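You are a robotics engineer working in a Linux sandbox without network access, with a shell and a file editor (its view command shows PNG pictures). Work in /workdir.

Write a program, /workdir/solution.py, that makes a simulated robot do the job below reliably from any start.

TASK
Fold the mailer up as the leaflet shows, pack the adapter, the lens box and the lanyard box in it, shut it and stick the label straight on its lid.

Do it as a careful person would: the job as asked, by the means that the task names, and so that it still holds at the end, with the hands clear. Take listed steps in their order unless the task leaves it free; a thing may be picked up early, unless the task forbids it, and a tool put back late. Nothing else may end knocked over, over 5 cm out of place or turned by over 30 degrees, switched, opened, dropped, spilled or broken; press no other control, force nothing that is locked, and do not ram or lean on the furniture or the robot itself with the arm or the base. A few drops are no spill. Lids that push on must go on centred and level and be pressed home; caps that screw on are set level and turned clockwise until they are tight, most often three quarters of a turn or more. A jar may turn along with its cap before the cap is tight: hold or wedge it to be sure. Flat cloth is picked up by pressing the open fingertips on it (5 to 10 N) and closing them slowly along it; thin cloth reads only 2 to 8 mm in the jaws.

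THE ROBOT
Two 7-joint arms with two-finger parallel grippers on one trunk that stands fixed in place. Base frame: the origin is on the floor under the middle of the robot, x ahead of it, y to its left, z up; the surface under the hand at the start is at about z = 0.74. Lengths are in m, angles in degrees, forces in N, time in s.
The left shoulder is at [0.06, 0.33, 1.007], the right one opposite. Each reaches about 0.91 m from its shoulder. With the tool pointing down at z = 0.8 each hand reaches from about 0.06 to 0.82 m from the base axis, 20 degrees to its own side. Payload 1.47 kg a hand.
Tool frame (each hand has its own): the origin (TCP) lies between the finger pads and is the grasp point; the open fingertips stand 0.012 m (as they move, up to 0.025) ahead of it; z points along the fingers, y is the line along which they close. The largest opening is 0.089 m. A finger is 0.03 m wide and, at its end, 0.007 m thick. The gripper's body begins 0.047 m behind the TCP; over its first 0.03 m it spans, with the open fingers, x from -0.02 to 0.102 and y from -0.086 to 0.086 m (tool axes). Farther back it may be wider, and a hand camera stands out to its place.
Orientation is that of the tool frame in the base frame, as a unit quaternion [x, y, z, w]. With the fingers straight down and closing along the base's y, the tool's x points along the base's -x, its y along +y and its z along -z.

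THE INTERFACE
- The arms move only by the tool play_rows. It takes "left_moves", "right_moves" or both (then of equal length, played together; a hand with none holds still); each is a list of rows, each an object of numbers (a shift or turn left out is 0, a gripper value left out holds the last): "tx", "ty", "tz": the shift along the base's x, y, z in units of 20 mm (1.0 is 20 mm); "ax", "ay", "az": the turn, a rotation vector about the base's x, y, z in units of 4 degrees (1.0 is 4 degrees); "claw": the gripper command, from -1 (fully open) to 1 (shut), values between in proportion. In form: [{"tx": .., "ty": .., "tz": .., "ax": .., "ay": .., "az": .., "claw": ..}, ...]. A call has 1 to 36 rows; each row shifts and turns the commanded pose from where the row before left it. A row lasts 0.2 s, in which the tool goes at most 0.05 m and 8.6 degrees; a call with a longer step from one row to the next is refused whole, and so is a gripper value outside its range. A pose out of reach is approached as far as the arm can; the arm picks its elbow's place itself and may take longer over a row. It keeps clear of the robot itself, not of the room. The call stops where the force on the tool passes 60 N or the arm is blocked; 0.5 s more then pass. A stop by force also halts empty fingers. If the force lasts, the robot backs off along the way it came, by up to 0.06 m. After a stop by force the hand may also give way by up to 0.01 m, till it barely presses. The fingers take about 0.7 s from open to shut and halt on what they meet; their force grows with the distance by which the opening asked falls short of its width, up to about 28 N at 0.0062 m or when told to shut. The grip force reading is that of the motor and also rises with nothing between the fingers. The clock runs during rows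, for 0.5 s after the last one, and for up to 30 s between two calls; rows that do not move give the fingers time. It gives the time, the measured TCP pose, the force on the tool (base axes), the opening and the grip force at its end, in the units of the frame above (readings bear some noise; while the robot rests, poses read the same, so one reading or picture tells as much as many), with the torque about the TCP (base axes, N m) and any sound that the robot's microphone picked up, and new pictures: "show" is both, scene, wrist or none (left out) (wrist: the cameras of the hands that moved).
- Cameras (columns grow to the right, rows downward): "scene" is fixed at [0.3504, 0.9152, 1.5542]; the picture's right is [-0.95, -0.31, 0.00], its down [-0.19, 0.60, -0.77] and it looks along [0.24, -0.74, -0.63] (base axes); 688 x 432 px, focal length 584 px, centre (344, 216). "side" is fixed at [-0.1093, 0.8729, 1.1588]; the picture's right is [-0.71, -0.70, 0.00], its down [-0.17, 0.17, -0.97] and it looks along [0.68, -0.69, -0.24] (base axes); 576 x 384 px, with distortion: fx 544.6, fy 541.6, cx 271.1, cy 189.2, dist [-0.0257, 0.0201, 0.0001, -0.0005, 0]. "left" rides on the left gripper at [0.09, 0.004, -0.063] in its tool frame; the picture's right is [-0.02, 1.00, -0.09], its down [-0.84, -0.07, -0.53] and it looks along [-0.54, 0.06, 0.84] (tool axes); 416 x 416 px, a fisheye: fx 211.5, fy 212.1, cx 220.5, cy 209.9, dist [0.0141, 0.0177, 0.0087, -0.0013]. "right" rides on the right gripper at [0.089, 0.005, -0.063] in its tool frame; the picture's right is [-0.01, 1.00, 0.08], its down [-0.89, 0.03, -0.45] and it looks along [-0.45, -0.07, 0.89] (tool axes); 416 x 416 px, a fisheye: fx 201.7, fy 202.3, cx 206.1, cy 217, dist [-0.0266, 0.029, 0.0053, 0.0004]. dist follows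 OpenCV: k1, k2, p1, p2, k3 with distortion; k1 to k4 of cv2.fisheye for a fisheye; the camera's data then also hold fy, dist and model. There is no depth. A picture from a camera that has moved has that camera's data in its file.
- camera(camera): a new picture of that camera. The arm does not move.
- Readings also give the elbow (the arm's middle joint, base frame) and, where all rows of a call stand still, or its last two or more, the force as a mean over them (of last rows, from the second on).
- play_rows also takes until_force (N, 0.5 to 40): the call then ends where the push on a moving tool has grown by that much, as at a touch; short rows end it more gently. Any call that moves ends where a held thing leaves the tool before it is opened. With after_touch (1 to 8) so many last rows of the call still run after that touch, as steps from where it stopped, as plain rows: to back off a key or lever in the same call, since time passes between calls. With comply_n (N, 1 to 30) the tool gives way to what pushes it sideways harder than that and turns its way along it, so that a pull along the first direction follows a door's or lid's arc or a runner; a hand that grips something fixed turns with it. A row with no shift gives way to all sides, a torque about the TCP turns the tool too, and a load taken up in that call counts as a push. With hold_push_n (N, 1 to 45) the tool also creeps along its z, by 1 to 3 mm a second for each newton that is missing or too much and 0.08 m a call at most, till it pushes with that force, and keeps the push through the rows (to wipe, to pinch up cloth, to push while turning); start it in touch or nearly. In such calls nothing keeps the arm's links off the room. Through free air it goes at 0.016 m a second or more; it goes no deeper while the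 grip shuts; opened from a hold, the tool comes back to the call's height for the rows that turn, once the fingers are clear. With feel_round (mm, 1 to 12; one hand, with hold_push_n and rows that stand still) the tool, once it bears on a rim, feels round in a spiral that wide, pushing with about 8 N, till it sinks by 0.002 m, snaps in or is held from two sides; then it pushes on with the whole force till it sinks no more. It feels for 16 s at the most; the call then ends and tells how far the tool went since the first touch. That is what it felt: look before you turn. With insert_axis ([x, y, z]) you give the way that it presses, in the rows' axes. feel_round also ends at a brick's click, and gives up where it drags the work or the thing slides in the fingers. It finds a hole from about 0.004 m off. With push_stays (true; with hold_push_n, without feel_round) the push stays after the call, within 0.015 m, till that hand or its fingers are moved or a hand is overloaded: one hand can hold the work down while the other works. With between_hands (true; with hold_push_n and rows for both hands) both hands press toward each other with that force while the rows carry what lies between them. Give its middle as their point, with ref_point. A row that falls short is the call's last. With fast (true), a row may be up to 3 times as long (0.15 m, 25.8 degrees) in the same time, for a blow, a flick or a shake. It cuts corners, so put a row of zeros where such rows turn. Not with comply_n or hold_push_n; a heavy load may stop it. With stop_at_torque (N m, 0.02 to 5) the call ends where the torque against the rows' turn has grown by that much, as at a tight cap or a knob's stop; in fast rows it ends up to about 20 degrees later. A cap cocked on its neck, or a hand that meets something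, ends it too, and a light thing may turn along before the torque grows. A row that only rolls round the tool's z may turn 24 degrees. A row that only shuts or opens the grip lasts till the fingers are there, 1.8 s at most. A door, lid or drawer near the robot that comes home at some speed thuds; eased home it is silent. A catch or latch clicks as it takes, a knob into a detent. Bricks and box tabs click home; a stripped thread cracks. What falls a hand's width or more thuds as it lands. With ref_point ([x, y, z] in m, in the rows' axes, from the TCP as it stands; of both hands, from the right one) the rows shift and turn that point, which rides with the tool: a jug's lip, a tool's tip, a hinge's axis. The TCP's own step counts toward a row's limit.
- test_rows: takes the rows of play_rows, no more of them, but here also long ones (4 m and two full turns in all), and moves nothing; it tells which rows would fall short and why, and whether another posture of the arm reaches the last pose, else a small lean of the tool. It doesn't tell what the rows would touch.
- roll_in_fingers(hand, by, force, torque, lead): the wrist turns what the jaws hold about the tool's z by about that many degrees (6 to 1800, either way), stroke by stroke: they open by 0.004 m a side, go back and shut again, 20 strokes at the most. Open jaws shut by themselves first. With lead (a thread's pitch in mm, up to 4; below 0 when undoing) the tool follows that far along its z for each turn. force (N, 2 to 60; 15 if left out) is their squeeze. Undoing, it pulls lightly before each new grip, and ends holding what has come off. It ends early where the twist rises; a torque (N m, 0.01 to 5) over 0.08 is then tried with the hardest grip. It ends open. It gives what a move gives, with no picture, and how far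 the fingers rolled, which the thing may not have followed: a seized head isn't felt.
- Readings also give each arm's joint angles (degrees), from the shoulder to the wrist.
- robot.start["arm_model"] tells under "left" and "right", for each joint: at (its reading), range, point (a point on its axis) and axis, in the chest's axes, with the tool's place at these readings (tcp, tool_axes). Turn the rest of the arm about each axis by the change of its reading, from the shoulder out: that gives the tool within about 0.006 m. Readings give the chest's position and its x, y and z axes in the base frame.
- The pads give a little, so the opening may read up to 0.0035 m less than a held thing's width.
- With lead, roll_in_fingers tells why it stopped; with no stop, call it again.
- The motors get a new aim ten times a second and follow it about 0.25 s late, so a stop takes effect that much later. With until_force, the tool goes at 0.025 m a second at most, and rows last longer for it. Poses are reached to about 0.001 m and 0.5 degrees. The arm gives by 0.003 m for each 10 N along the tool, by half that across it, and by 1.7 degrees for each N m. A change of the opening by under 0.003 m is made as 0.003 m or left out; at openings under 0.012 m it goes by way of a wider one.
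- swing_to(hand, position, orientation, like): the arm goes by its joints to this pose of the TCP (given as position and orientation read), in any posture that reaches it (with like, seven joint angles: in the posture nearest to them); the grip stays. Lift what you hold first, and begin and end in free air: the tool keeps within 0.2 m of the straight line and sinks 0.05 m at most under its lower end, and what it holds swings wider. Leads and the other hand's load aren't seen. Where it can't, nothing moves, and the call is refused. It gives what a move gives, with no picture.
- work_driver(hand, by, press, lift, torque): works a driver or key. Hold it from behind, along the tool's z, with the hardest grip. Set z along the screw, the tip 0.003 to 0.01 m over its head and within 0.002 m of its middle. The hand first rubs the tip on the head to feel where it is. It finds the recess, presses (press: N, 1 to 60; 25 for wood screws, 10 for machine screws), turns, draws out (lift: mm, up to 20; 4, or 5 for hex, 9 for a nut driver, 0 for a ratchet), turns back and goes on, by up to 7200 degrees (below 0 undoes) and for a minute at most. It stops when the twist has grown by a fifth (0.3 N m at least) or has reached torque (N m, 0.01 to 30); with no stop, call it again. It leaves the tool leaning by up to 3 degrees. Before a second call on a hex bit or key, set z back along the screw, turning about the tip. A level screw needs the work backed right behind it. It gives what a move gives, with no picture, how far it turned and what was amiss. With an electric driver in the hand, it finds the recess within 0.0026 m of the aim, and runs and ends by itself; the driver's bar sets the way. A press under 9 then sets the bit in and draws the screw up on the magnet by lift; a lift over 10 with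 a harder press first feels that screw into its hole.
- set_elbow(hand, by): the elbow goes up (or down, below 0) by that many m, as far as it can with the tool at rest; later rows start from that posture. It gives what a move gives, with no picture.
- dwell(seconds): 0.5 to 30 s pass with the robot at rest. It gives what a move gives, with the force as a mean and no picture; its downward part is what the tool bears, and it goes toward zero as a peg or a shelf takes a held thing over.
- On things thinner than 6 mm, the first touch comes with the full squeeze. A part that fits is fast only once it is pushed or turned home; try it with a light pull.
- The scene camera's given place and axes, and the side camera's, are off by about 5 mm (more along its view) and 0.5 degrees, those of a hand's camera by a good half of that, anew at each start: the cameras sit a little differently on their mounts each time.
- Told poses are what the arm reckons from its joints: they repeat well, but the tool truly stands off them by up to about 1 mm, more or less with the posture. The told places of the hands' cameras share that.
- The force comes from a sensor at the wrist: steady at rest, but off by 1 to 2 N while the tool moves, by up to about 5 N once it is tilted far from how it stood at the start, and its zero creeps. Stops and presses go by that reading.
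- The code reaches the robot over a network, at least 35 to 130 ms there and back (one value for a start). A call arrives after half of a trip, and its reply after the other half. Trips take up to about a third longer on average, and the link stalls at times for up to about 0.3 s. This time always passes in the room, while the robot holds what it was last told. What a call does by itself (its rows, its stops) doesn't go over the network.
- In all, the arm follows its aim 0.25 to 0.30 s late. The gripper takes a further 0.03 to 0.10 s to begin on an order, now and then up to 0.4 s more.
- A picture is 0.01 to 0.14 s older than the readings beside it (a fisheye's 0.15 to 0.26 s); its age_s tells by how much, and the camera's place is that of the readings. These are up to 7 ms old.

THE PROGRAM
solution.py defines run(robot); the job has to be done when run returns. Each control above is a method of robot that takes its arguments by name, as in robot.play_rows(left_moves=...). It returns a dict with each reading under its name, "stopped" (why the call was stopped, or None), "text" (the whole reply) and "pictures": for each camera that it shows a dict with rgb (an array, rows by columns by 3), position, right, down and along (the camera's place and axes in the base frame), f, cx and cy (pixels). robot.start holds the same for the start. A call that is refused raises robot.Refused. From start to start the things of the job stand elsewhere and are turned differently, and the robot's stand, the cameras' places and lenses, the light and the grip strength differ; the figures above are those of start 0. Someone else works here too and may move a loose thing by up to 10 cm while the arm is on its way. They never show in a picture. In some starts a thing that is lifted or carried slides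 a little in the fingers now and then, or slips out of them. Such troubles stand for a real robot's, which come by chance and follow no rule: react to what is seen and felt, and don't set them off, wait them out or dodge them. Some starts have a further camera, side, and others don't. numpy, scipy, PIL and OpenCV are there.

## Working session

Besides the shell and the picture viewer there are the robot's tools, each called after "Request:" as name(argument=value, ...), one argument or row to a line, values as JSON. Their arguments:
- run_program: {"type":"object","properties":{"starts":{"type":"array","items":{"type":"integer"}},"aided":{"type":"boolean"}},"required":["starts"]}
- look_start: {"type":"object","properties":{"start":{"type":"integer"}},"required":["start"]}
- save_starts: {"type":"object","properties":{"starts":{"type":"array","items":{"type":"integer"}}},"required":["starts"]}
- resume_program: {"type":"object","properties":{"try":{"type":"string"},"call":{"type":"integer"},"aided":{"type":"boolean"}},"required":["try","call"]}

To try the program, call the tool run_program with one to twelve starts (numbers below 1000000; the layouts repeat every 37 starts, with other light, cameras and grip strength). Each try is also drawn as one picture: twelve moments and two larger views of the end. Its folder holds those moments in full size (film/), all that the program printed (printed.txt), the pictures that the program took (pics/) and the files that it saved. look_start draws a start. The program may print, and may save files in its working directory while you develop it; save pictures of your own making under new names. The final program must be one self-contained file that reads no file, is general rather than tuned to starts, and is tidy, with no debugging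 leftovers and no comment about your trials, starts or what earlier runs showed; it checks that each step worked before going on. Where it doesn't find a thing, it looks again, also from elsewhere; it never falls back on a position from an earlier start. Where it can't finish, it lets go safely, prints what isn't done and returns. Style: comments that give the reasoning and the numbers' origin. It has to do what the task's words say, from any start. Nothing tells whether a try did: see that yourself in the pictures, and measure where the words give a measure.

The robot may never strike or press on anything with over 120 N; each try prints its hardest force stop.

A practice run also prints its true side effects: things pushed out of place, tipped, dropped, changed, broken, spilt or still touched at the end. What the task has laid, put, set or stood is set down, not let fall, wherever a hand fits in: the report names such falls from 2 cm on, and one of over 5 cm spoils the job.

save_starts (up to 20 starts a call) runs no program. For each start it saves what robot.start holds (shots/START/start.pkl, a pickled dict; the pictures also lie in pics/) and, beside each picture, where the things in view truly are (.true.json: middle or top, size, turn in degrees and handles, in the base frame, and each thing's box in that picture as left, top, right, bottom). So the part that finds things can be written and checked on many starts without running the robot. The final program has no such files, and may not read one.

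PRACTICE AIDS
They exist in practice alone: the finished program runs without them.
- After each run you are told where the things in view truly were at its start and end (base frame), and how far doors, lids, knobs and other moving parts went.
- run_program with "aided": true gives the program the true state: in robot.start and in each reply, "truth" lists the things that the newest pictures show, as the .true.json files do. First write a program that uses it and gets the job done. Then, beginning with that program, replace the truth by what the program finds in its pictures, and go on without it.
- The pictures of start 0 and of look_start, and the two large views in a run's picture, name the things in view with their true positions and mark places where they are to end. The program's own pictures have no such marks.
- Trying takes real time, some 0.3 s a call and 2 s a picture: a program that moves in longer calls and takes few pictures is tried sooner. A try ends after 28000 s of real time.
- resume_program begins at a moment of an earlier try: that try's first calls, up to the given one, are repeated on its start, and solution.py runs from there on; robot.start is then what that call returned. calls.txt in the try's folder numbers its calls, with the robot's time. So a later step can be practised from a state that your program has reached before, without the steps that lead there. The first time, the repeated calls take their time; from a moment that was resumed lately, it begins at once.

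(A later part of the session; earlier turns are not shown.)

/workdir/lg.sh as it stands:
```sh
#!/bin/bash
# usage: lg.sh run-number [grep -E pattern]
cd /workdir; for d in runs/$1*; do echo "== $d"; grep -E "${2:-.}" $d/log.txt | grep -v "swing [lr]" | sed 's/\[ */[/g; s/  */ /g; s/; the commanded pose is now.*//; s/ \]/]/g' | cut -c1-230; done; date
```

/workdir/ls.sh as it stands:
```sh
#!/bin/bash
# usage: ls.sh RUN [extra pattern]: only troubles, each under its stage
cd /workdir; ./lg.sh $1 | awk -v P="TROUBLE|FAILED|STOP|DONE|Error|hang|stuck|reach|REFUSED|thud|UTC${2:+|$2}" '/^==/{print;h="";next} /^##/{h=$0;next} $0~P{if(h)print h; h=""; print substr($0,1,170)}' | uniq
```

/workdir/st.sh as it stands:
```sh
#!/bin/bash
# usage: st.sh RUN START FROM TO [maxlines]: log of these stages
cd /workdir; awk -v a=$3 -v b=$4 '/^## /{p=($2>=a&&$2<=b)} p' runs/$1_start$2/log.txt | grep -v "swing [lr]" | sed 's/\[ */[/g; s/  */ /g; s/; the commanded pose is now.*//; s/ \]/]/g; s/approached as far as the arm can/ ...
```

Request:
run_program(
  starts=[146,140,147,118,50,47,38,7,14,15],
  aided=true,
)

```text
start 146: the program ran to its end; ended at 977 s after 535 calls; force stops 1, the hardest at 60 N; side effects: none; picture: runs/098_start146/film.png
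truly, at the start (base frame, m): mailer middle [0.489, -0.04, 0.739], turned -76.0 degrees; adapter middle [0.519, 0.426, 0.755], turned 21.0 degrees; mailer inside top [0.493, -0.039, 0.741], turned -76.0 degrees; lens box middle [0.563, 0.35, 0.753], turned 6.0 degrees; lanyard box middle [0.586, 0.26, 0.751], turned 24.0 degrees; label middle [0.481, -0.373, 0.813], turned -79.0 degrees; mailer left inner wall middle [0.444, 0.141, 0.739], turned to -0.0 degrees (shut 90.0, open 0.0); mailer left wall top middle [0.451, 0.11, 0.739], turned to -0.0 degrees (shut 90.0, open 0.0); mailer left outer wall middle [0.459, 0.079, 0.739], turned to -0.0 degrees (shut 90.0, open 0.0); mailer left front ear middle [0.39, 0.049, 0.739], turned to -0.0 degrees (shut 90.0, open 0.0); mailer left back ear middle [0.534, 0.084, 0.739], turned to 0.0 degrees (shut 90.0, open 0.0); mailer front wall middle [0.416, -0.058, 0.739], turned to 0.0 degrees (shut 90.0, open 0.0); picking tray middle [0.548, 0.356, 0.743], turned -161.0 degrees; mailer right front ear middle [0.444, -0.165, 0.739], turned to -0.0 degrees (shut 90.0, open 0.0); mailer left lid wing middle [0.609, 0.096, 0.739], turned to 0.0 degrees (shut 90.0, open 0.0); mailer right outer wall middle [0.518, -0.159, 0.739], turned to -0.0 degrees (shut 90.0, open 0.0)
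truly, at the end (base frame, m): mailer middle [0.504, 0.006, 0.739], turned -89.0 degrees; adapter middle [0.504, -0.047, 0.754], turned 92.0 degrees; mailer inside top [0.508, 0.006, 0.741], turned -89.0 degrees; lens box middle [0.506, 0.056, 0.752], turned -88.0 degrees; lanyard box middle [0.508, 0.005, 0.75], turned -89.0 degrees; label middle [0.504, -0.008, 0.797], turned -90.0 degrees; mailer left wall top middle [0.503, 0.097, 0.797], turned to 94.2 degrees (shut 90.0, open 0.0); mailer left back ear middle [0.529, 0.097, 0.766], turned to 89.4 degrees (shut 90.0, open 0.0); mailer left lid wing middle [0.505, 0.087, 0.774], turned to 93.0 degrees (shut 90.0, open 0.0); mailer left inner wall middle [0.503, 0.093, 0.769], turned to 85.1 degrees (shut 90.0, open 0.0); mailer left outer wall middle [0.503, 0.1, 0.769], turned to 89.5 degrees (shut 90.0, open 0.0); mailer lid middle [0.504, 0.006, 0.795], turned to 91.5 degrees (shut 90.0, open 0.0); mailer back wall middle [0.55, 0.007, 0.769], turned to 91.3 degrees (shut 90.0, open 0.0); mailer left front ear middle [0.476, 0.096, 0.767], turned to 89.4 degrees (shut 90.0, open 0.0); mailer tuck flap middle [0.46, 0.006, 0.768], turned to 88.1 degrees (shut 90.0, open 0.0); mailer front wall middle [0.457, 0.006, 0.768], turned to 89.1 degrees (shut 90.0, open 0.0)
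truly, parts that move: mailer left inner wall turns from 90 (shut) to 0 (open) degrees: -0 at the start, -0 to 110 on the way, 85.1 at the end; mailer left wall top turns from 90 (shut) to 0 (open) degrees: -0 at the start, -0 to 98.5 on the way, 94.2 at the end; mailer left outer wall turns from 90 (shut) to 0 (open) degrees: -0 at the start, -0 to 90.4 on the way, 89.5 at the end; mailer left front ear turns from 90 (shut) to 0 (open) degrees: -0 at the start, -49.9 to 153.4 on the way, 89.4 at the end; mailer left back ear turns from 90 (shut) to 0 (open) degrees: 0 at the start, -8.5 to 145.7 on the way, 89.4 at the end; mailer front wall turns from 90 (shut) to 0 (open) degrees: 0 at the start, 0 to 152.5 on the way, 89.1 at the end; mailer right front ear turns from 90 (shut) to 0 (open) degrees: -0 at the start, -49.9 to 150.7 on the way, 89.4 at the end; mailer left lid wing turns from 90 (shut) to 0 (open) degrees: 0 at the start, 0 to 165.2 on the way, 93 at the end

start 140: the program ran to its end; ended at 888 s after 461 calls; force stops 0; side effects: none; picture: runs/098_start140/film.png
truly, at the start (base frame, m): mailer middle [0.531, -0.059, 0.742], turned -81.0 degrees; adapter middle [0.521, 0.282, 0.757], turned -60.0 degrees; mailer inside top [0.535, -0.058, 0.744], turned -81.0 degrees; lens box middle [0.619, 0.26, 0.756], turned 112.0 degrees; lanyard box middle [0.709, 0.236, 0.754], turned -80.0 degrees; label middle [0.591, -0.362, 0.816], turned -103.0 degrees; mailer right wall top middle [0.555, -0.212, 0.742], turned to -0.0 degrees (shut 90.0, open 0.0); mailer right inner wall middle [0.559, -0.243, 0.742], turned to -0.0 degrees (shut 90.0, open 0.0); mailer right outer wall middle [0.55, -0.18, 0.742], turned to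 -0.0 degrees (shut 90.0, open 0.0); mailer right back ear middle [0.621, -0.156, 0.742], turned to 0.0 degrees (shut 90.0, open 0.0); mailer right front ear middle [0.475, -0.178, 0.742], turned to -0.0 degrees (shut 90.0, open 0.0); label feeder middle [0.642, -0.374, 0.778], turned -103.0 degrees; mailer right lid wing middle [0.694, -0.138, 0.742], turned to 0.0 degrees (shut 90.0, open 0.0); mailer back wall middle [0.606, -0.047, 0.742], turned to -0.0 degrees (shut 90.0, open 0.0); mailer front wall middle [0.457, -0.07, 0.742], turned to 0.0 degrees (shut 90.0, open 0.0); mailer left inner wall middle [0.503, 0.126, 0.742], turned to -0.0 degrees (shut 90.0, open 0.0)
truly, at the end (base frame, m): mailer middle [0.499, 0.01, 0.742], turned -93.0 degrees; adapter middle [0.503, -0.041, 0.757], turned 89.0 degrees; mailer inside top [0.503, 0.01, 0.744], turned -93.0 degrees; lens box middle [0.51, 0.061, 0.756], turned -93.0 degrees; lanyard box middle [0.509, 0.007, 0.753], turned -91.0 degrees; label middle [0.498, -0.005, 0.801], turned -93.0 degrees; mailer left wall top middle [0.503, 0.1, 0.8], turned to 94.2 degrees (shut 90.0, open 0.0); mailer left back ear middle [0.529, 0.099, 0.77], turned to 89.4 degrees (shut 90.0, open 0.0); mailer left lid wing middle [0.504, 0.091, 0.778], turned to 93.9 degrees (shut 90.0, open 0.0); mailer left inner wall middle [0.503, 0.096, 0.772], turned to 85.0 degrees (shut 90.0, open 0.0); mailer left outer wall middle [0.503, 0.104, 0.772], turned to 89.5 degrees (shut 90.0, open 0.0); mailer lid middle [0.499, 0.01, 0.798], turned to 91.5 degrees (shut 90.0, open 0.0); mailer back wall middle [0.544, 0.008, 0.772], turned to 91.1 degrees (shut 90.0, open 0.0); mailer left front ear middle [0.476, 0.101, 0.77], turned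 to 89.4 degrees (shut 90.0, open 0.0); mailer tuck flap middle [0.455, 0.012, 0.771], turned to 88.1 degrees (shut 90.0, open 0.0); mailer front wall middle [0.452, 0.012, 0.771], turned to 89.3 degrees (shut 90.0, open 0.0)
truly, parts that move: mailer right wall top turns from 90 (shut) to 0 (open) degrees: -0 at the start, -1.2 to 99.2 on the way, 94.4 at the end; mailer right inner wall turns from 90 (shut) to 0 (open) degrees: -0 at the start, -2.4 to 112.6 on the way, 84.8 at the end; mailer right outer wall turns from 90 (shut) to 0 (open) degrees: -0 at the start, -0.6 to 90.4 on the way, 89.5 at the end; mailer right back ear turns from 90 (shut) to 0 (open) degrees: 0 at the start, -8.7 to 158.9 on the way, 89.4 at the end; mailer right front ear turns from 90 (shut) to 0 (open) degrees: -0 at the start, -29.7 to 149 on the way, 89.4 at the end; mailer right lid wing turns from 90 (shut) to 0 (open) degrees: 0 at the start, -4.7 to 163.6 on the way, 93 at the end; mailer back wall turns from 90 (shut) to 0 (open) degrees: -0 at the start, -0 to 142.6 on the way, 91.1 at the end; mailer front wall turns from 90 (shut) to 0 (open) degrees: 0 at the start, 0 to 147.4 on the way, 89.3 at the end

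start 147: the program ran to its end; ended at 858 s after 460 calls; force stops 0; side effects: none; picture: runs/098_start147/film.png
truly, at the start (base frame, m): mailer middle [0.601, 0.061, 0.742], turned -92.0 degrees; adapter middle [0.733, 0.328, 0.757], turned 128.0 degrees; mailer inside top [0.605, 0.061, 0.743], turned -92.0 degrees; lens box middle [0.645, 0.356, 0.755], turned 39.0 degrees; lanyard box middle [0.567, 0.387, 0.754], turned 100.0 degrees; label middle [0.695, -0.307, 0.816], turned -80.0 degrees; mailer left front ear middle [0.53, 0.173, 0.742], turned to -0.0 degrees (shut 90.0, open 0.0); mailer right front ear middle [0.523, -0.046, 0.742], turned to -0.0 degrees (shut 90.0, open 0.0); mailer left inner wall middle [0.607, 0.247, 0.742], turned to -0.0 degrees (shut 90.0, open 0.0); mailer left wall top middle [0.606, 0.216, 0.742], turned to -0.0 degrees (shut 90.0, open 0.0); mailer left outer wall middle [0.605, 0.184, 0.742], turned to -0.0 degrees (shut 90.0, open 0.0); mailer front wall middle [0.526, 0.063, 0.742], turned to 0.0 degrees (shut 90.0, open 0.0); mailer right wall top middle [0.596, -0.094, 0.742], turned to -0.0 degrees (shut 90.0, open 0.0); mailer right inner wall middle [0.595, -0.125, 0.742], turned to -0.0 degrees (shut 90.0, open 0.0); mailer right outer wall middle [0.597, -0.061, 0.742], turned to -0.0 degrees (shut 90.0, open 0.0); picking tray middle [0.658, 0.35, 0.745], turned 78.0 degrees
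truly, at the end (base frame, m): mailer middle [0.555, 0.051, 0.742], turned -82.0 degrees; adapter middle [0.567, 0.0, 0.756], turned 99.0 degrees; mailer inside top [0.559, 0.051, 0.743], turned -82.0 degrees; lens box middle [0.554, 0.1, 0.754], turned -82.0 degrees; lanyard box middle [0.562, 0.05, 0.752], turned -82.0 degrees; label middle [0.559, 0.035, 0.802], turned -83.0 degrees; mailer left wall top middle [0.543, 0.14, 0.799], turned to 94.6 degrees (shut 90.0, open 0.0); mailer left lid wing middle [0.545, 0.131, 0.78], turned to 93.7 degrees (shut 90.0, open 0.0); mailer left back ear middle [0.568, 0.144, 0.769], turned to 89.4 degrees (shut 90.0, open 0.0); mailer lid middle [0.555, 0.051, 0.8], turned to 87.9 degrees (shut 90.0, open 0.0); mailer left inner wall middle [0.543, 0.136, 0.771], turned to 84.7 degrees (shut 90.0, open 0.0); mailer left outer wall middle [0.542, 0.144, 0.771], turned to 89.5 degrees (shut 90.0, open 0.0); mailer back wall middle [0.6, 0.057, 0.771], turned to 91.0 degrees (shut 90.0, open 0.0); mailer left front ear middle [0.516, 0.137, 0.769], turned to 89.4 degrees (shut 90.0, open 0.0); mailer tuck flap middle [0.511, 0.045, 0.776], turned to 91.6 degrees (shut 90.0, open 0.0); mailer front wall middle [0.508, 0.045, 0.77], turned to 89.2 degrees (shut 90.0, open 0.0)
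truly, parts that move: mailer left front ear turns from 90 (shut) to 0 (open) degrees: -0 at the start, -33.3 to 151.8 on the way, 89.4 at the end; mailer right front ear turns from 90 (shut) to 0 (open) degrees: -0 at the start, -33.3 to 152.7 on the way, 89.4 at the end; mailer left inner wall turns from 90 (shut) to 0 (open) degrees: -0 at the start, -1.5 to 108.6 on the way, 84.7 at the end; mailer left wall top turns from 90 (shut) to 0 (open) degrees: -0 at the start, -0.5 to 97.1 on the way, 94.6 at the end; mailer left outer wall turns from 90 (shut) to 0 (open) degrees: -0 at the start, -2.7 to 90.4 on the way, 89.5 at the end; mailer front wall turns from 90 (shut) to 0 (open) degrees: 0 at the start, 0 to 148.3 on the way, 89.2 at the end; mailer right wall top turns from 90 (shut) to 0 (open) degrees: -0 at the start, -0.4 to 99.1 on the way, 94.8 at the end; mailer right inner wall turns from 90 (shut) to 0 (open) degrees: -0 at the start, -0.7 to 109.9 on the way, 84.5 at the end

start 118: the program ran to its end; ended at 896 s after 468 calls; force stops 0; side effects: none; picture: runs/098_start118/film.png
truly, at the start (base frame, m): mailer middle [0.57, -0.02, 0.736], turned 135.0 degrees; adapter middle [0.515, 0.421, 0.753], turned -135.0 degrees; mailer inside top [0.567, -0.023, 0.737], turned 135.0 degrees; lens box middle [0.52, 0.325, 0.75], turned 32.0 degrees; lanyard box middle [0.548, 0.249, 0.748], turned -102.0 degrees; label middle [0.555, -0.272, 0.81], turned -109.0 degrees; mailer lid middle [0.464, -0.125, 0.736], turned to -0.0 degrees (shut 90.0, open 0.0); mailer tuck flap middle [0.414, -0.175, 0.736], turned to -0.0 degrees (shut 90.0, open 0.0); mailer back wall middle [0.516, -0.074, 0.736], turned to -0.0 degrees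 (shut 90.0, open 0.0); mailer right lid wing middle [0.392, -0.052, 0.736], turned to 0.0 degrees (shut 90.0, open 0.0); mailer right back ear middle [0.44, 0.006, 0.736], turned to 0.0 degrees (shut 90.0, open 0.0); mailer left lid wing middle [0.536, -0.198, 0.736], turned to 0.0 degrees (shut 90.0, open 0.0); mailer left back ear middle [0.595, -0.151, 0.736], turned to 0.0 degrees (shut 90.0, open 0.0); mailer right outer wall middle [0.484, 0.067, 0.736], turned to -0.0 degrees (shut 90.0, open 0.0); label feeder middle [0.605, -0.29, 0.772], turned -109.0 degrees; mailer right wall top middle [0.461, 0.09, 0.736], turned to -0.0 degrees (shut 90.0, open 0.0)
truly, at the end (base frame, m): mailer middle [0.461, 0.029, 0.736], turned -105.0 degrees; adapter middle [0.453, -0.027, 0.752], turned 81.0 degrees; mailer inside top [0.465, 0.028, 0.737], turned -105.0 degrees; lens box middle [0.478, 0.072, 0.749], turned -105.0 degrees; lanyard box middle [0.458, 0.022, 0.747], turned 75.0 degrees; label middle [0.457, 0.013, 0.794], turned -105.0 degrees; mailer left wall top middle [0.484, 0.116, 0.794], turned to 93.9 degrees (shut 90.0, open 0.0); mailer left back ear middle [0.509, 0.109, 0.763], turned to 89.4 degrees (shut 90.0, open 0.0); mailer left lid wing middle [0.483, 0.107, 0.771], turned to 92.1 degrees (shut 90.0, open 0.0); mailer left inner wall middle [0.483, 0.112, 0.765], turned to 85.3 degrees (shut 90.0, open 0.0); mailer left outer wall middle [0.485, 0.119, 0.765], turned to 89.5 degrees (shut 90.0, open 0.0); mailer lid middle [0.461, 0.028, 0.792], turned to 91.5 degrees (shut 90.0, open 0.0); mailer left front ear middle [0.458, 0.123, 0.764], turned to 89.4 degrees (shut 90.0, open 0.0); mailer back wall middle [0.505, 0.017, 0.765], turned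 to 91.3 degrees (shut 90.0, open 0.0); mailer tuck flap middle [0.419, 0.04, 0.764], turned to 88.0 degrees (shut 90.0, open 0.0); mailer front wall middle [0.416, 0.041, 0.765], turned to 89.1 degrees (shut 90.0, open 0.0)
truly, parts that move: mailer lid turns from 90 (shut) to 0 (open) degrees: -0 at the start, -2.3 to 91.5 on the way, 91.5 at the end; mailer tuck flap turns from 90 (shut) to 0 (open) degrees: -0 at the start, -3.7 to 119.4 on the way, 88 at the end; mailer back wall turns from 90 (shut) to 0 (open) degrees: -0 at the start, -0 to 149.3 on the way, 91.3 at the end; mailer right lid wing turns from 90 (shut) to 0 (open) degrees: 0 at the start, -2.5 to 163.8 on the way, 92.9 at the end; mailer right back ear turns from 90 (shut) to 0 (open) degrees: 0 at the start, -32.2 to 153.1 on the way, 89.4 at the end; mailer left lid wing turns from 90 (shut) to 0 (open) degrees: 0 at the start, 0 to 163.5 on the way, 92.1 at the end; mailer left back ear turns from 90 (shut) to 0 (open) degrees: 0 at the start, -13.9 to 145 on the way, 89.4 at the end; mailer right outer wall turns from 90 (shut) to 0 (open) degrees: -0 at the start, -0 to 90.4 on the way, 89.5 at the end

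start 50: the program ran to its end; ended at 900 s after 463 calls; force stops 0; side effects: none; picture: runs/098_start50/film.png
truly, at the start (base frame, m): mailer middle [0.535, -0.005, 0.738], turned -139.0 degrees; adapter middle [0.478, 0.363, 0.754], turned -83.0 degrees; mailer inside top [0.537, -0.008, 0.74], turned -139.0 degrees; lens box middle [0.575, 0.387, 0.752], turned 168.0 degrees; lanyard box middle [0.64, 0.428, 0.75], turned 61.0 degrees; label middle [0.544, -0.302, 0.812], turned -108.0 degrees; picking tray middle [0.574, 0.402, 0.742], turned -68.0 degrees; mailer left front ear middle [0.57, 0.123, 0.738], turned to -0.0 degrees (shut 90.0, open 0.0); mailer right outer wall middle [0.442, -0.084, 0.738], turned to -0.0 degrees (shut 90.0, open 0.0); mailer right back ear middle [0.499, -0.132, 0.738], turned to 0.0 degrees (shut 90.0, open 0.0); mailer right wall top middle [0.417, -0.106, 0.738], turned to -0.0 degrees (shut 90.0, open 0.0); mailer back wall middle [0.584, -0.062, 0.738], turned to -0.0 degrees (shut 90.0, open 0.0); mailer right front ear middle [0.403, -0.02, 0.738], turned to -0.0 degrees (shut 90.0, open 0.0); mailer front wall middle [0.486, 0.052, 0.738], turned to 0.0 degrees (shut 90.0, open 0.0); mailer right inner wall middle [0.393, -0.126, 0.738], turned to -0.0 degrees (shut 90.0, open 0.0); mailer right lid wing middle [0.554, -0.185, 0.738], turned to 0.0 degrees (shut 90.0, open 0.0)
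truly, at the end (base frame, m): mailer middle [0.478, 0.042, 0.738], turned -85.0 degrees; adapter middle [0.486, -0.011, 0.753], turned 96.0 degrees; mailer inside top [0.482, 0.042, 0.74], turned -85.0 degrees; lens box middle [0.477, 0.092, 0.751], turned -85.0 degrees; lanyard box middle [0.484, 0.041, 0.749], turned -85.0 degrees; label middle [0.479, 0.027, 0.796], turned -86.0 degrees; mailer left wall top middle [0.471, 0.132, 0.796], turned to 93.9 degrees (shut 90.0, open 0.0); mailer left back ear middle [0.497, 0.134, 0.765], turned to 89.4 degrees (shut 90.0, open 0.0); mailer left lid wing middle [0.473, 0.122, 0.773], turned to 93.1 degrees (shut 90.0, open 0.0); mailer left inner wall middle [0.471, 0.128, 0.768], turned to 85.4 degrees (shut 90.0, open 0.0); mailer left outer wall middle [0.471, 0.135, 0.768], turned to 89.5 degrees (shut 90.0, open 0.0); mailer lid middle [0.479, 0.042, 0.794], turned to 91.5 degrees (shut 90.0, open 0.0); mailer left front ear middle [0.444, 0.129, 0.766], turned to 89.4 degrees (shut 90.0, open 0.0); mailer back wall middle [0.524, 0.046, 0.767], turned to 91.3 degrees (shut 90.0, open 0.0); mailer tuck flap middle [0.434, 0.038, 0.766], turned to 88.1 degrees (shut 90.0, open 0.0); mailer front wall middle [0.431, 0.038, 0.767], turned to 89.1 degrees (shut 90.0, open 0.0)
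truly, parts that move: mailer left front ear turns from 90 (shut) to 0 (open) degrees: -0 at the start, -41.3 to 152.4 on the way, 89.4 at the end; mailer right outer wall turns from 90 (shut) to 0 (open) degrees: -0 at the start, -0 to 90.4 on the way, 89.5 at the end; mailer right back ear turns from 90 (shut) to 0 (open) degrees: 0 at the start, -45.4 to 153.7 on the way, 89.4 at the end; mailer right wall top turns from 90 (shut) to 0 (open) degrees: -0 at the start, -0.6 to 99.2 on the way, 94.7 at the end; mailer back wall turns from 90 (shut) to 0 (open) degrees: -0 at the start, -0 to 152.6 on the way, 91.3 at the end; mailer right front ear turns from 90 (shut) to 0 (open) degrees: -0 at the start, -41.3 to 153.6 on the way, 89.4 at the end; mailer front wall turns from 90 (shut) to 0 (open) degrees: 0 at the start, 0 to 150.3 on the way, 89.1 at the end; mailer right inner wall turns from 90 (shut) to 0 (open) degrees: -0 at the start, -0.9 to 109.6 on the way, 84.5 at the end

start 47: the program ran to its end; ended at 869 s after 458 calls; force stops 0; side effects: none; picture: runs/098_start47/film.png
truly, at the start (base frame, m): mailer middle [0.555, -0.043, 0.74], turned -120.0 degrees; adapter middle [0.597, 0.344, 0.755], turned -172.0 degrees; mailer inside top [0.559, -0.045, 0.741], turned -120.0 degrees; lens box middle [0.658, 0.279, 0.754], turned 154.0 degrees; lanyard box middle [0.724, 0.185, 0.752], turned -130.0 degrees; label middle [0.499, -0.389, 0.814], turned -123.0 degrees; mailer right inner wall middle [0.463, -0.205, 0.74], turned to -0.0 degrees (shut 90.0, open 0.0); mailer right wall top middle [0.478, -0.178, 0.74], turned to -0.0 degrees (shut 90.0, open 0.0); mailer left front ear middle [0.546, 0.089, 0.74],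 turned to -0.0 degrees (shut 90.0, open 0.0); mailer right outer wall middle [0.494, -0.149, 0.74], turned to -0.0 degrees (shut 90.0, open 0.0); mailer right front ear middle [0.436, -0.102, 0.74], turned to -0.0 degrees (shut 90.0, open 0.0); mailer right back ear middle [0.565, -0.175, 0.74], turned to 0.0 degrees (shut 90.0, open 0.0); mailer front wall middle [0.49, -0.006, 0.74], turned to 0.0 degrees (shut 90.0, open 0.0); mailer left wall top middle [0.632, 0.091, 0.74], turned to -0.0 degrees (shut 90.0, open 0.0); mailer left outer wall middle [0.616, 0.063, 0.74], turned to -0.0 degrees (shut 90.0, open 0.0); mailer left inner wall middle [0.648, 0.119, 0.74], turned to -0.0 degrees (shut 90.0, open 0.0)
truly, at the end (base frame, m): mailer middle [0.514, -0.025, 0.74], turned -91.0 degrees; adapter middle [0.517, -0.074, 0.754], turned 90.0 degrees; mailer inside top [0.518, -0.025, 0.741], turned -91.0 degrees; lens box middle [0.521, 0.028, 0.752], turned -92.0 degrees; lanyard box middle [0.522, -0.025, 0.751], turned -92.0 degrees; label middle [0.515, -0.041, 0.798], turned -91.0 degrees; mailer left wall top middle [0.516, 0.065, 0.797], turned to 94.7 degrees (shut 90.0, open 0.0); mailer left back ear middle [0.542, 0.064, 0.767], turned to 89.4 degrees (shut 90.0, open 0.0); mailer left lid wing middle [0.517, 0.056, 0.775], turned to 92.5 degrees (shut 90.0, open 0.0); mailer left inner wall middle [0.516, 0.061, 0.769], turned to 84.6 degrees (shut 90.0, open 0.0); mailer left outer wall middle [0.516, 0.068, 0.769], turned to 89.5 degrees (shut 90.0, open 0.0); mailer lid middle [0.514, -0.025, 0.796], turned to 91.5 degrees (shut 90.0, open 0.0); mailer back wall middle [0.56, -0.026, 0.769], turned to 91.2 degrees (shut 90.0, open 0.0); mailer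 left front ear middle [0.489, 0.066, 0.767], turned to 89.4 degrees (shut 90.0, open 0.0); mailer tuck flap middle [0.47, -0.024, 0.768], turned to 88.1 degrees (shut 90.0, open 0.0); mailer front wall middle [0.467, -0.024, 0.768], turned to 89.2 degrees (shut 90.0, open 0.0)
truly, parts that move: mailer right inner wall turns from 90 (shut) to 0 (open) degrees: -0 at the start, -0.9 to 109.3 on the way, 84.5 at the end; mailer right wall top turns from 90 (shut) to 0 (open) degrees: -0 at the start, -0.5 to 99.1 on the way, 94.7 at the end; mailer left front ear turns from 90 (shut) to 0 (open) degrees: -0 at the start, -28.1 to 150.2 on the way, 89.4 at the end; mailer right outer wall turns from 90 (shut) to 0 (open) degrees: -0 at the start, -4.5 to 90.4 on the way, 89.5 at the end; mailer right front ear turns from 90 (shut) to 0 (open) degrees: -0 at the start, -28.1 to 150.9 on the way, 89.4 at the end; mailer right back ear turns from 90 (shut) to 0 (open) degrees: 0 at the start, -14.5 to 155.2 on the way, 89.4 at the end; mailer front wall turns from 90 (shut) to 0 (open) degrees: 0 at the start, 0 to 147.1 on the way, 89.2 at the end; mailer left wall top turns from 90 (shut) to 0 (open) degrees: -0 at the start, -0 to 95 on the way, 94.7 at the end

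start 38: the program ran to its end; ended at 940 s after 514 calls; force stops 2, the hardest at 60 N; side effects: none; picture: runs/098_start38/film.png
truly, at the start (base frame, m): mailer middle [0.59, 0.007, 0.739], turned -81.0 degrees; adapter middle [0.588, 0.291, 0.754], turned -144.0 degrees; mailer inside top [0.594, 0.007, 0.74], turned -81.0 degrees; lens box middle [0.515, 0.351, 0.753], turned 38.0 degrees; lanyard box middle [0.673, 0.26, 0.75], turned 44.0 degrees; label middle [0.653, -0.31, 0.813], turned -67.0 degrees; mailer right front ear middle [0.534, -0.113, 0.739], turned to -0.0 degrees (shut 90.0, open 0.0); mailer front wall middle [0.516, -0.005, 0.739], turned to 0.0 degrees (shut 90.0, open 0.0); mailer right outer wall middle [0.609, -0.115, 0.739], turned to -0.0 degrees (shut 90.0, open 0.0); mailer right wall top middle [0.614, -0.147, 0.739], turned to -0.0 degrees (shut 90.0, open 0.0); mailer right inner wall middle [0.618, -0.178, 0.739], turned to -0.0 degrees (shut 90.0, open 0.0); mailer left front ear middle [0.501, 0.104, 0.739], turned to -0.0 degrees (shut 90.0, open 0.0); mailer right back ear middle [0.68, -0.091, 0.739], turned to 0.0 degrees (shut 90.0, open 0.0); mailer back wall middle [0.665, 0.018, 0.739], turned to -0.0 degrees (shut 90.0, open 0.0); label feeder middle [0.702, -0.289, 0.775], turned -67.0 degrees; mailer left outer wall middle [0.572, 0.128, 0.739], turned to -0.0 degrees (shut 90.0, open 0.0)
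truly, at the end (base frame, m): mailer middle [0.533, 0.043, 0.739], turned -84.0 degrees; adapter middle [0.538, -0.007, 0.753], turned 97.0 degrees; mailer inside top [0.537, 0.043, 0.74], turned -84.0 degrees; lens box middle [0.532, 0.094, 0.752], turned -86.0 degrees; lanyard box middle [0.536, 0.043, 0.749], turned -84.0 degrees; label middle [0.534, 0.024, 0.796], turned -86.0 degrees; mailer left wall top middle [0.524, 0.132, 0.796], turned to 94.6 degrees (shut 90.0, open 0.0); mailer left back ear middle [0.55, 0.135, 0.766], turned to 89.4 degrees (shut 90.0, open 0.0); mailer left lid wing middle [0.527, 0.124, 0.774], turned to 91.9 degrees (shut 90.0, open 0.0); mailer left inner wall middle [0.525, 0.129, 0.768], turned to 84.7 degrees (shut 90.0, open 0.0); mailer left outer wall middle [0.524, 0.136, 0.768], turned to 89.5 degrees (shut 90.0, open 0.0); mailer lid middle [0.533, 0.043, 0.794], turned to 91.5 degrees (shut 90.0, open 0.0); mailer back wall middle [0.579, 0.047, 0.768], turned to 91.3 degrees (shut 90.0, open 0.0); mailer left front ear middle [0.498, 0.13, 0.766], turned to 89.4 degrees (shut 90.0, open 0.0); mailer tuck flap middle [0.489, 0.038, 0.767], turned to 88.1 degrees (shut 90.0, open 0.0); mailer front wall middle [0.486, 0.038, 0.767], turned to 89.1 degrees (shut 90.0, open 0.0)
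truly, parts that move: mailer right front ear turns from 90 (shut) to 0 (open) degrees: -0 at the start, -46.3 to 149.6 on the way, 89.4 at the end; mailer front wall turns from 90 (shut) to 0 (open) degrees: 0 at the start, 0 to 151.6 on the way, 89.1 at the end; mailer right outer wall turns from 90 (shut) to 0 (open) degrees: -0 at the start, -1.3 to 90.4 on the way, 89.5 at the end; mailer right wall top turns from 90 (shut) to 0 (open) degrees: -0 at the start, -0.3 to 99 on the way, 94.5 at the end; mailer right inner wall turns from 90 (shut) to 0 (open) degrees: -0 at the start, -1.4 to 111.8 on the way, 84.8 at the end; mailer left front ear turns from 90 (shut) to 0 (open) degrees: -0 at the start, -46.3 to 150.7 on the way, 89.4 at the end; mailer right back ear turns from 90 (shut) to 0 (open) degrees: 0 at the start, -38.7 to 157.5 on the way, 89.4 at the end; mailer back wall turns from 90 (shut) to 0 (open) degrees: -0 at the start, -0 to 151.1 on the way, 91.3 at the end

start 7: the program ran to its end; ended at 865 s after 464 calls; force stops 0; side effects: none; picture: runs/098_start7/film.png
truly, at the start (base frame, m): mailer middle [0.57, -0.02, 0.736], turned 135.0 degrees; adapter middle [0.515, 0.421, 0.753], turned -135.0 degrees; mailer inside top [0.567, -0.023, 0.737], turned 135.0 degrees; lens box middle [0.52, 0.325, 0.75], turned 32.0 degrees; lanyard box middle [0.548, 0.249, 0.748], turned -102.0 degrees; label middle [0.555, -0.272, 0.81], turned -109.0 degrees; picking tray middle [0.53, 0.348, 0.74], turned 179.0 degrees; mailer back wall middle [0.516, -0.074, 0.736], turned to -0.0 degrees (shut 90.0, open 0.0); mailer lid middle [0.464, -0.125, 0.736], turned to -0.0 degrees (shut 90.0, open 0.0); mailer right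 lid wing middle [0.392, -0.052, 0.736], turned to 0.0 degrees (shut 90.0, open 0.0); mailer right back ear middle [0.44, 0.006, 0.736], turned to 0.0 degrees (shut 90.0, open 0.0); mailer tuck flap middle [0.414, -0.175, 0.736], turned to -0.0 degrees (shut 90.0, open 0.0); mailer right outer wall middle [0.484, 0.067, 0.736], turned to -0.0 degrees (shut 90.0, open 0.0); mailer right inner wall middle [0.439, 0.112, 0.736], turned to -0.0 degrees (shut 90.0, open 0.0); mailer right wall top middle [0.461, 0.09, 0.736], turned to -0.0 degrees (shut 90.0, open 0.0); mailer right front ear middle [0.546, 0.11, 0.736], turned to -0.0 degrees (shut 90.0, open 0.0)
truly, at the end (base frame, m): mailer middle [0.457, 0.033, 0.736], turned -104.0 degrees; adapter middle [0.446, -0.012, 0.752], turned 77.0 degrees; mailer inside top [0.461, 0.032, 0.737], turned -104.0 degrees; lens box middle [0.472, 0.087, 0.749], turned -103.0 degrees; lanyard box middle [0.467, 0.035, 0.747], turned 76.0 degrees; label middle [0.453, 0.016, 0.794], turned -105.0 degrees; mailer left wall top middle [0.479, 0.12, 0.794], turned to 94.7 degrees (shut 90.0, open 0.0); mailer left back ear middle [0.504, 0.114, 0.763], turned to 89.4 degrees (shut 90.0, open 0.0); mailer left lid wing middle [0.479, 0.111, 0.771], turned to 91.7 degrees (shut 90.0, open 0.0); mailer left inner wall middle [0.478, 0.116, 0.765], turned to 84.6 degrees (shut 90.0, open 0.0); mailer left outer wall middle [0.48, 0.123, 0.765], turned to 89.5 degrees (shut 90.0, open 0.0); mailer lid middle [0.457, 0.033, 0.792], turned to 91.5 degrees (shut 90.0, open 0.0); mailer back wall middle [0.501, 0.021, 0.765], turned to 91.3 degrees (shut 90.0, open 0.0); mailer left front ear middle [0.453, 0.127, 0.764], turned to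 89.4 degrees (shut 90.0, open 0.0); mailer tuck flap middle [0.414, 0.044, 0.764], turned to 88.1 degrees (shut 90.0, open 0.0); mailer front wall middle [0.412, 0.044, 0.765], turned to 89.1 degrees (shut 90.0, open 0.0)
truly, parts that move: mailer back wall turns from 90 (shut) to 0 (open) degrees: -0 at the start, -0 to 146.7 on the way, 91.3 at the end; mailer lid turns from 90 (shut) to 0 (open) degrees: -0 at the start, -1.4 to 91.5 on the way, 91.5 at the end; mailer right lid wing turns from 90 (shut) to 0 (open) degrees: 0 at the start, -5.5 to 163.7 on the way, 92.7 at the end; mailer right back ear turns from 90 (shut) to 0 (open) degrees: 0 at the start, -21.9 to 157 on the way, 89.4 at the end; mailer tuck flap turns from 90 (shut) to 0 (open) degrees: -0 at the start, -2.5 to 119.8 on the way, 88.1 at the end; mailer right outer wall turns from 90 (shut) to 0 (open) degrees: -0 at the start, -0 to 90.4 on the way, 89.5 at the end; mailer right inner wall turns from 90 (shut) to 0 (open) degrees: -0 at the start, -0.7 to 104.1 on the way, 84.7 at the end; mailer right wall top turns from 90 (shut) to 0 (open) degrees: -0 at the start, -0.5 to 98.9 on the way, 94.6 at the end

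start 14: the program ran to its end; ended at 1081 s after 574 calls; force stops 0; side effects: none; picture: runs/098_start14/film.png
truly, at the start (base frame, m): mailer middle [0.706, -0.222, 0.742], turned 121.0 degrees; adapter middle [0.815, 0.02, 0.758], turned -32.0 degrees; mailer inside top [0.703, -0.224, 0.744], turned 121.0 degrees; lens box middle [0.72, 0.102, 0.755], turned 145.0 degrees; lanyard box middle [0.685, 0.149, 0.755], turned 147.0 degrees; label middle [0.589, -0.518, 0.816], turned -73.0 degrees; mailer tuck flap middle [0.519, -0.337, 0.742], turned to -0.0 degrees (shut 90.0, open 0.0); mailer lid middle [0.579, -0.3, 0.742], turned to -0.0 degrees (shut 90.0, open 0.0); label feeder middle [0.639, -0.502, 0.778], turned -73.0 degrees; mailer left lid wing middle [0.633, -0.388, 0.742], turned to 0.0 degrees (shut 90.0, open 0.0); mailer right lid wing middle [0.525, -0.212, 0.742], turned to 0.0 degrees (shut 90.0, open 0.0); mailer back wall middle [0.642, -0.262, 0.742], turned to -0.0 degrees (shut 90.0, open 0.0); mailer left back ear middle [0.701, -0.355, 0.742], turned to 0.0 degrees (shut 90.0, open 0.0); mailer right back ear middle [0.586, -0.167, 0.742], turned to 0.0 degrees (shut 90.0, open 0.0); mailer left outer wall middle [0.77, -0.327, 0.742], turned to -0.0 degrees (shut 90.0, open 0.0); mailer right outer wall middle [0.642, -0.118, 0.742], turned to -0.0 degrees (shut 90.0, open 0.0)
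truly, at the end (base frame, m): mailer middle [0.575, -0.126, 0.742], turned -102.0 degrees; adapter middle [0.569, -0.179, 0.757], turned -101.0 degrees; mailer inside top [0.579, -0.127, 0.744], turned -102.0 degrees; lens box middle [0.586, -0.078, 0.754], turned 79.0 degrees; lanyard box middle [0.578, -0.131, 0.753], turned -102.0 degrees; label middle [0.572, -0.141, 0.8], turned -102.0 degrees; mailer left wall top middle [0.594, -0.038, 0.8], turned to 94.5 degrees (shut 90.0, open 0.0); mailer left back ear middle [0.619, -0.043, 0.769], turned to 89.4 degrees (shut 90.0, open 0.0); mailer left lid wing middle [0.593, -0.047, 0.777], turned to 93.0 degrees (shut 90.0, open 0.0); mailer left inner wall middle [0.593, -0.042, 0.771], turned to 84.7 degrees (shut 90.0, open 0.0); mailer left outer wall middle [0.594, -0.035, 0.771], turned to 89.5 degrees (shut 90.0, open 0.0); mailer lid middle [0.576, -0.126, 0.798], turned to 91.5 degrees (shut 90.0, open 0.0); mailer back wall middle [0.62, -0.136, 0.771], turned to 91.3 degrees (shut 90.0, open 0.0); mailer left front ear middle [0.567, -0.033, 0.77], turned to 89.4 degrees (shut 90.0, open 0.0); mailer tuck flap middle [0.532, -0.117, 0.77], turned to 88.0 degrees (shut 90.0, open 0.0); mailer front wall middle [0.529, -0.117, 0.771], turned to 89.1 degrees (shut 90.0, open 0.0)
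truly, parts that move: mailer tuck flap turns from 90 (shut) to 0 (open) degrees: -0 at the start, -2.8 to 117.5 on the way, 88 at the end; mailer lid turns from 90 (shut) to 0 (open) degrees: -0 at the start, -1.7 to 91.5 on the way, 91.5 at the end; mailer left lid wing turns from 90 (shut) to 0 (open) degrees: 0 at the start, -0.4 to 164 on the way, 93 at the end; mailer right lid wing turns from 90 (shut) to 0 (open) degrees: 0 at the start, -5 to 163.7 on the way, 93.1 at the end; mailer back wall turns from 90 (shut) to 0 (open) degrees: -0 at the start, -0.2 to 147.8 on the way, 91.3 at the end; mailer left back ear turns from 90 (shut) to 0 (open) degrees: 0 at the start, -7.5 to 146.4 on the way, 89.4 at the end; mailer right back ear turns from 90 (shut) to 0 (open) degrees: 0 at the start, -23.5 to 159.3 on the way, 89.4 at the end; mailer left outer wall turns from 90 (shut) to 0 (open) degrees: -0 at the start, -0 to 90.4 on the way, 89.5 at the end

start 15: the program ran to its end; ended at 954 s after 510 calls; force stops 0; side effects: none; picture: runs/098_start15/film.png
truly, at the start (base frame, m): mailer middle [0.569, 0.14, 0.747], turned -38.0 degrees; adapter middle [0.453, 0.477, 0.763], turned 177.0 degrees; mailer inside top [0.571, 0.143, 0.749], turned -38.0 degrees; lens box middle [0.537, 0.472, 0.761], turned -167.0 degrees; lanyard box middle [0.609, 0.506, 0.759], turned 33.0 degrees; label middle [0.549, -0.177, 0.821], turned -56.0 degrees; mailer right front ear middle [0.611, 0.014, 0.747], turned to -0.0 degrees (shut 90.0, open 0.0); mailer front wall middle [0.523, 0.08, 0.747], turned to 0.0 degrees (shut 90.0, open 0.0); label feeder middle [0.592, -0.147, 0.783], turned -56.0 degrees; picking tray middle [0.54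, 0.501, 0.751], turned -84.0 degrees; mailer right outer wall middle [0.666, 0.065, 0.747], turned to -0.0 degrees (shut 90.0, open 0.0); mailer right wall top middle [0.691, 0.045, 0.747], turned to -0.0 degrees (shut 90.0, open 0.0); mailer right inner wall middle [0.716, 0.026, 0.747], turned to -0.0 degrees (shut 90.0, open 0.0); mailer left front ear middle [0.437, 0.149, 0.747], turned to -0.0 degrees (shut 90.0, open 0.0); mailer right back ear middle [0.701, 0.131, 0.747], turned to 0.0 degrees (shut 90.0, open 0.0); mailer back wall middle [0.615, 0.2, 0.747], turned to -0.0 degrees (shut 90.0, open 0.0)
truly, at the end (base frame, m): mailer middle [0.49, 0.216, 0.747], turned -83.0 degrees; adapter middle [0.503, 0.166, 0.762], turned -82.0 degrees; mailer inside top [0.494, 0.216, 0.749], turned -83.0 degrees; lens box middle [0.488, 0.268, 0.76], turned -84.0 degrees; lanyard box middle [0.497, 0.218, 0.758], turned -83.0 degrees; label middle [0.491, 0.199, 0.805], turned -84.0 degrees; mailer left wall top middle [0.479, 0.305, 0.805], turned to 94.7 degrees (shut 90.0, open 0.0); mailer left back ear middle [0.505, 0.308, 0.774], turned to 89.4 degrees (shut 90.0, open 0.0); mailer left lid wing middle [0.482, 0.296, 0.782], turned to 92.7 degrees (shut 90.0, open 0.0); mailer left inner wall middle [0.479, 0.302, 0.777], turned to 84.6 degrees (shut 90.0, open 0.0); mailer left outer wall middle [0.479, 0.309, 0.777], turned to 89.5 degrees (shut 90.0, open 0.0); mailer lid middle [0.49, 0.216, 0.803], turned to 91.5 degrees (shut 90.0, open 0.0); mailer back wall middle [0.535, 0.221, 0.777], turned to 91.3 degrees (shut 90.0, open 0.0); mailer left front ear middle [0.452, 0.302, 0.775], turned to 89.4 degrees (shut 90.0, open 0.0); mailer tuck flap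 middle [0.446, 0.211, 0.776], turned to 88.1 degrees (shut 90.0, open 0.0); mailer front wall middle [0.443, 0.21, 0.776], turned to 89.1 degrees (shut 90.0, open 0.0)
truly, parts that move: mailer right front ear turns from 90 (shut) to 0 (open) degrees: -0 at the start, -44.8 to 150.1 on the way, 89.4 at the end; mailer front wall turns from 90 (shut) to 0 (open) degrees: 0 at the start, 0 to 151.2 on the way, 89.1 at the end; mailer right outer wall turns from 90 (shut) to 0 (open) degrees: -0 at the start, -0 to 90.4 on the way, 89.5 at the end; mailer right wall top turns from 90 (shut) to 0 (open) degrees: -0 at the start, -0.1 to 98.7 on the way, 94.2 at the end; mailer right inner wall turns from 90 (shut) to 0 (open) degrees: -0 at the start, -0 to 109.9 on the way, 85 at the end; mailer left front ear turns from 90 (shut) to 0 (open) degrees: -0 at the start, -44.8 to 152.1 on the way, 89.4 at the end; mailer right back ear turns from 90 (shut) to 0 (open) degrees: 0 at the start, -9.9 to 153 on the way, 89.4 at the end; mailer back wall turns from 90 (shut) to 0 (open) degrees: -0 at the start, -0 to 141.3 on the way, 91.3 at the end
```

```bash
cd /workdir; ./ls.sh 098 | grep -v "left the tool" | grep -v "^DONE" | awk '/^##/{h=$0;next} {if(h&&$0!~/^==/)print h; h=""; print}' | cut -c1-150; for s in 146 140 147 118 50 47 38 7 14 15; do ./st.sh 098 $s 10 10 | grep " set L" | sed 's/R \[.*len/len/' | cut -c1-130; done
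```

```text
== runs/098_start118
== runs/098_start14
## 2 raise the front wall call 55 t=107
 [77] play_rows: ['left hand out of reach, approached as far as the arm can: row 7 (row 7: the arm is stretched; short by 0.004 m and 3.0 degrees)']
 [78] play_rows: ['left hand out of reach, approached as far as the arm can: row 1 (row 1: the arm is stretched; short by 0.003 m and 4.0 degrees)']
 [79] play_rows: ['left hand out of reach, approached as far as the arm can: row 1 (row 1: the arm is stretched; short by 0.003 m and 3.0 degrees)']
 [80] play_rows: ['left hand out of reach, approached as far as the arm can: row 1 (row 1: the arm is stretched; short by 0.003 m and 3.0 degrees)']
 [81] play_rows: ['left hand out of reach, approached as far as the arm can: row 1 (row 1: the arm is stretched; short by 0.003 m and 3.0 degrees)']
 [82] play_rows: ['left hand out of reach, approached as far as the arm can: row 1 (row 1: the arm is stretched; short by 0.003 m and 3.0 degrees)']
 [83] play_rows: ['left hand out of reach, approached as far as the arm can: row 1 (row 1: the arm is stretched; short by 0.003 m and 3.0 degrees)']
 [84] play_rows: ['left hand out of reach, approached as far as the arm can: row 1 (row 1: the arm is stretched; short by 0.004 m and 3.0 degrees)']
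 [85] play_rows: ['left hand out of reach, approached as far as the arm can: row 1 (row 1: the arm is stretched; short by 0.005 m and 2.0 degrees)']
## 7 pack the adapter call 257 t=500
TROUBLE Trouble('the adapter is not in the jaws')
## 8 pack the lens box call 336 t=621
TROUBLE Trouble('the fingers met something beside the lens box')
== runs/098_start140
== runs/098_start146
## 6 fold the right side call 199 t=381
 [221] STOP stopped in row 6 (right hand): the force on the tool passed its limit at 60 N (the readings are from after the stop); the commande
TROUBLE Trouble('stopped in row 6 (right hand): the force on the tool passed its limit at 60 N (the readings are from after the stop)
== runs/098_start147
== runs/098_start15
## 5 fold the left side call 137 t=280
TROUBLE Trouble('the side wall has not come up')
== runs/098_start38
## 5 fold the left side call 135 t=266
 [169] STOP stopped in row 5 (right hand): the force on the tool passed its limit at 60 N (the readings are from after the stop); the commande
TROUBLE Trouble('stopped in row 5 (right hand): the force on the tool passed its limit at 60 N (the readings are from after the stop)
 [194] STOP stopped in row 5 (right hand): the force on the tool passed its limit at 60 N (the readings are from after the stop); the commande
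TROUBLE Trouble('stopped in row 5 (right hand): the force on the tool passed its limit at 60 N (the readings are from after the stop)
== runs/098_start47
== runs/098_start50
== runs/098_start7
## 16 press the label on straight call 454 t=841
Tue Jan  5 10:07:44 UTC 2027
 402 set L [0 4 21] w34.1 [-1 -1 2] len[-49 2 14]y2t0 lan[0 5 19]y1t5 ada[47 -1 16]y2t0
 330 set L [3 6 21] w34.1 [0 -1 0] len[-46 5 14]y0t0 lan[3 6 17]y1t5 ada[50 3 15]y2t0
 329 set L [2 5 21] w34.8 [0 0 0] len[-46 3 14]y1t0 lan[3 5 17]y0t5 ada[48 4 16]y1t0
 336 set L [5 1 21] w33.3 [0 0 1] d[1.6 0. 0.4] t0 len[-46 5 14]y0t0 lan[4 0 19]y0t5 ada[53 5 17]y1t0
 333 set L [1 5 22] w38.1 [0 0 1] len[-47 3 14]y0t0 lan[2 6 17]y0t5 ada[53 3 16]y1t0
 330 set L [1 6 22] w33.6 [0 1 0] len[-47 2 14]y1t0 lan[2 6 15]y0t5 ada[49 3 16]y2t0
 382 set L [0 4 22] w36.4 [0 1 0] d[0.7 1.5 0.2] t0 RW=-5 len[-49 4 15]y-1t0 lan[1 3 19]y0t5 ada[51 -1 16]y1t0
 333 set L [-3 6 21] w32.7 [0 0 1] d[0.1 2.5 0.4] t0 RW=-6 len[-50 1 14]y1t0 lan[-3 8 18]y0t5 ada[46 -1 17]y1t0
 443 set L [3 4 20] w36.7 [0 0 0] len[-48 -1 13]y1t0 lan[4 2 18]y0t5 ada[52 1 16]y1t0
 378 set L [-1 5 23] w36.7 [1 0 -1] len[-49 2 14]y0t0 lan[0 4 20]y-1t5 ada[51 2 16]y1t0
```

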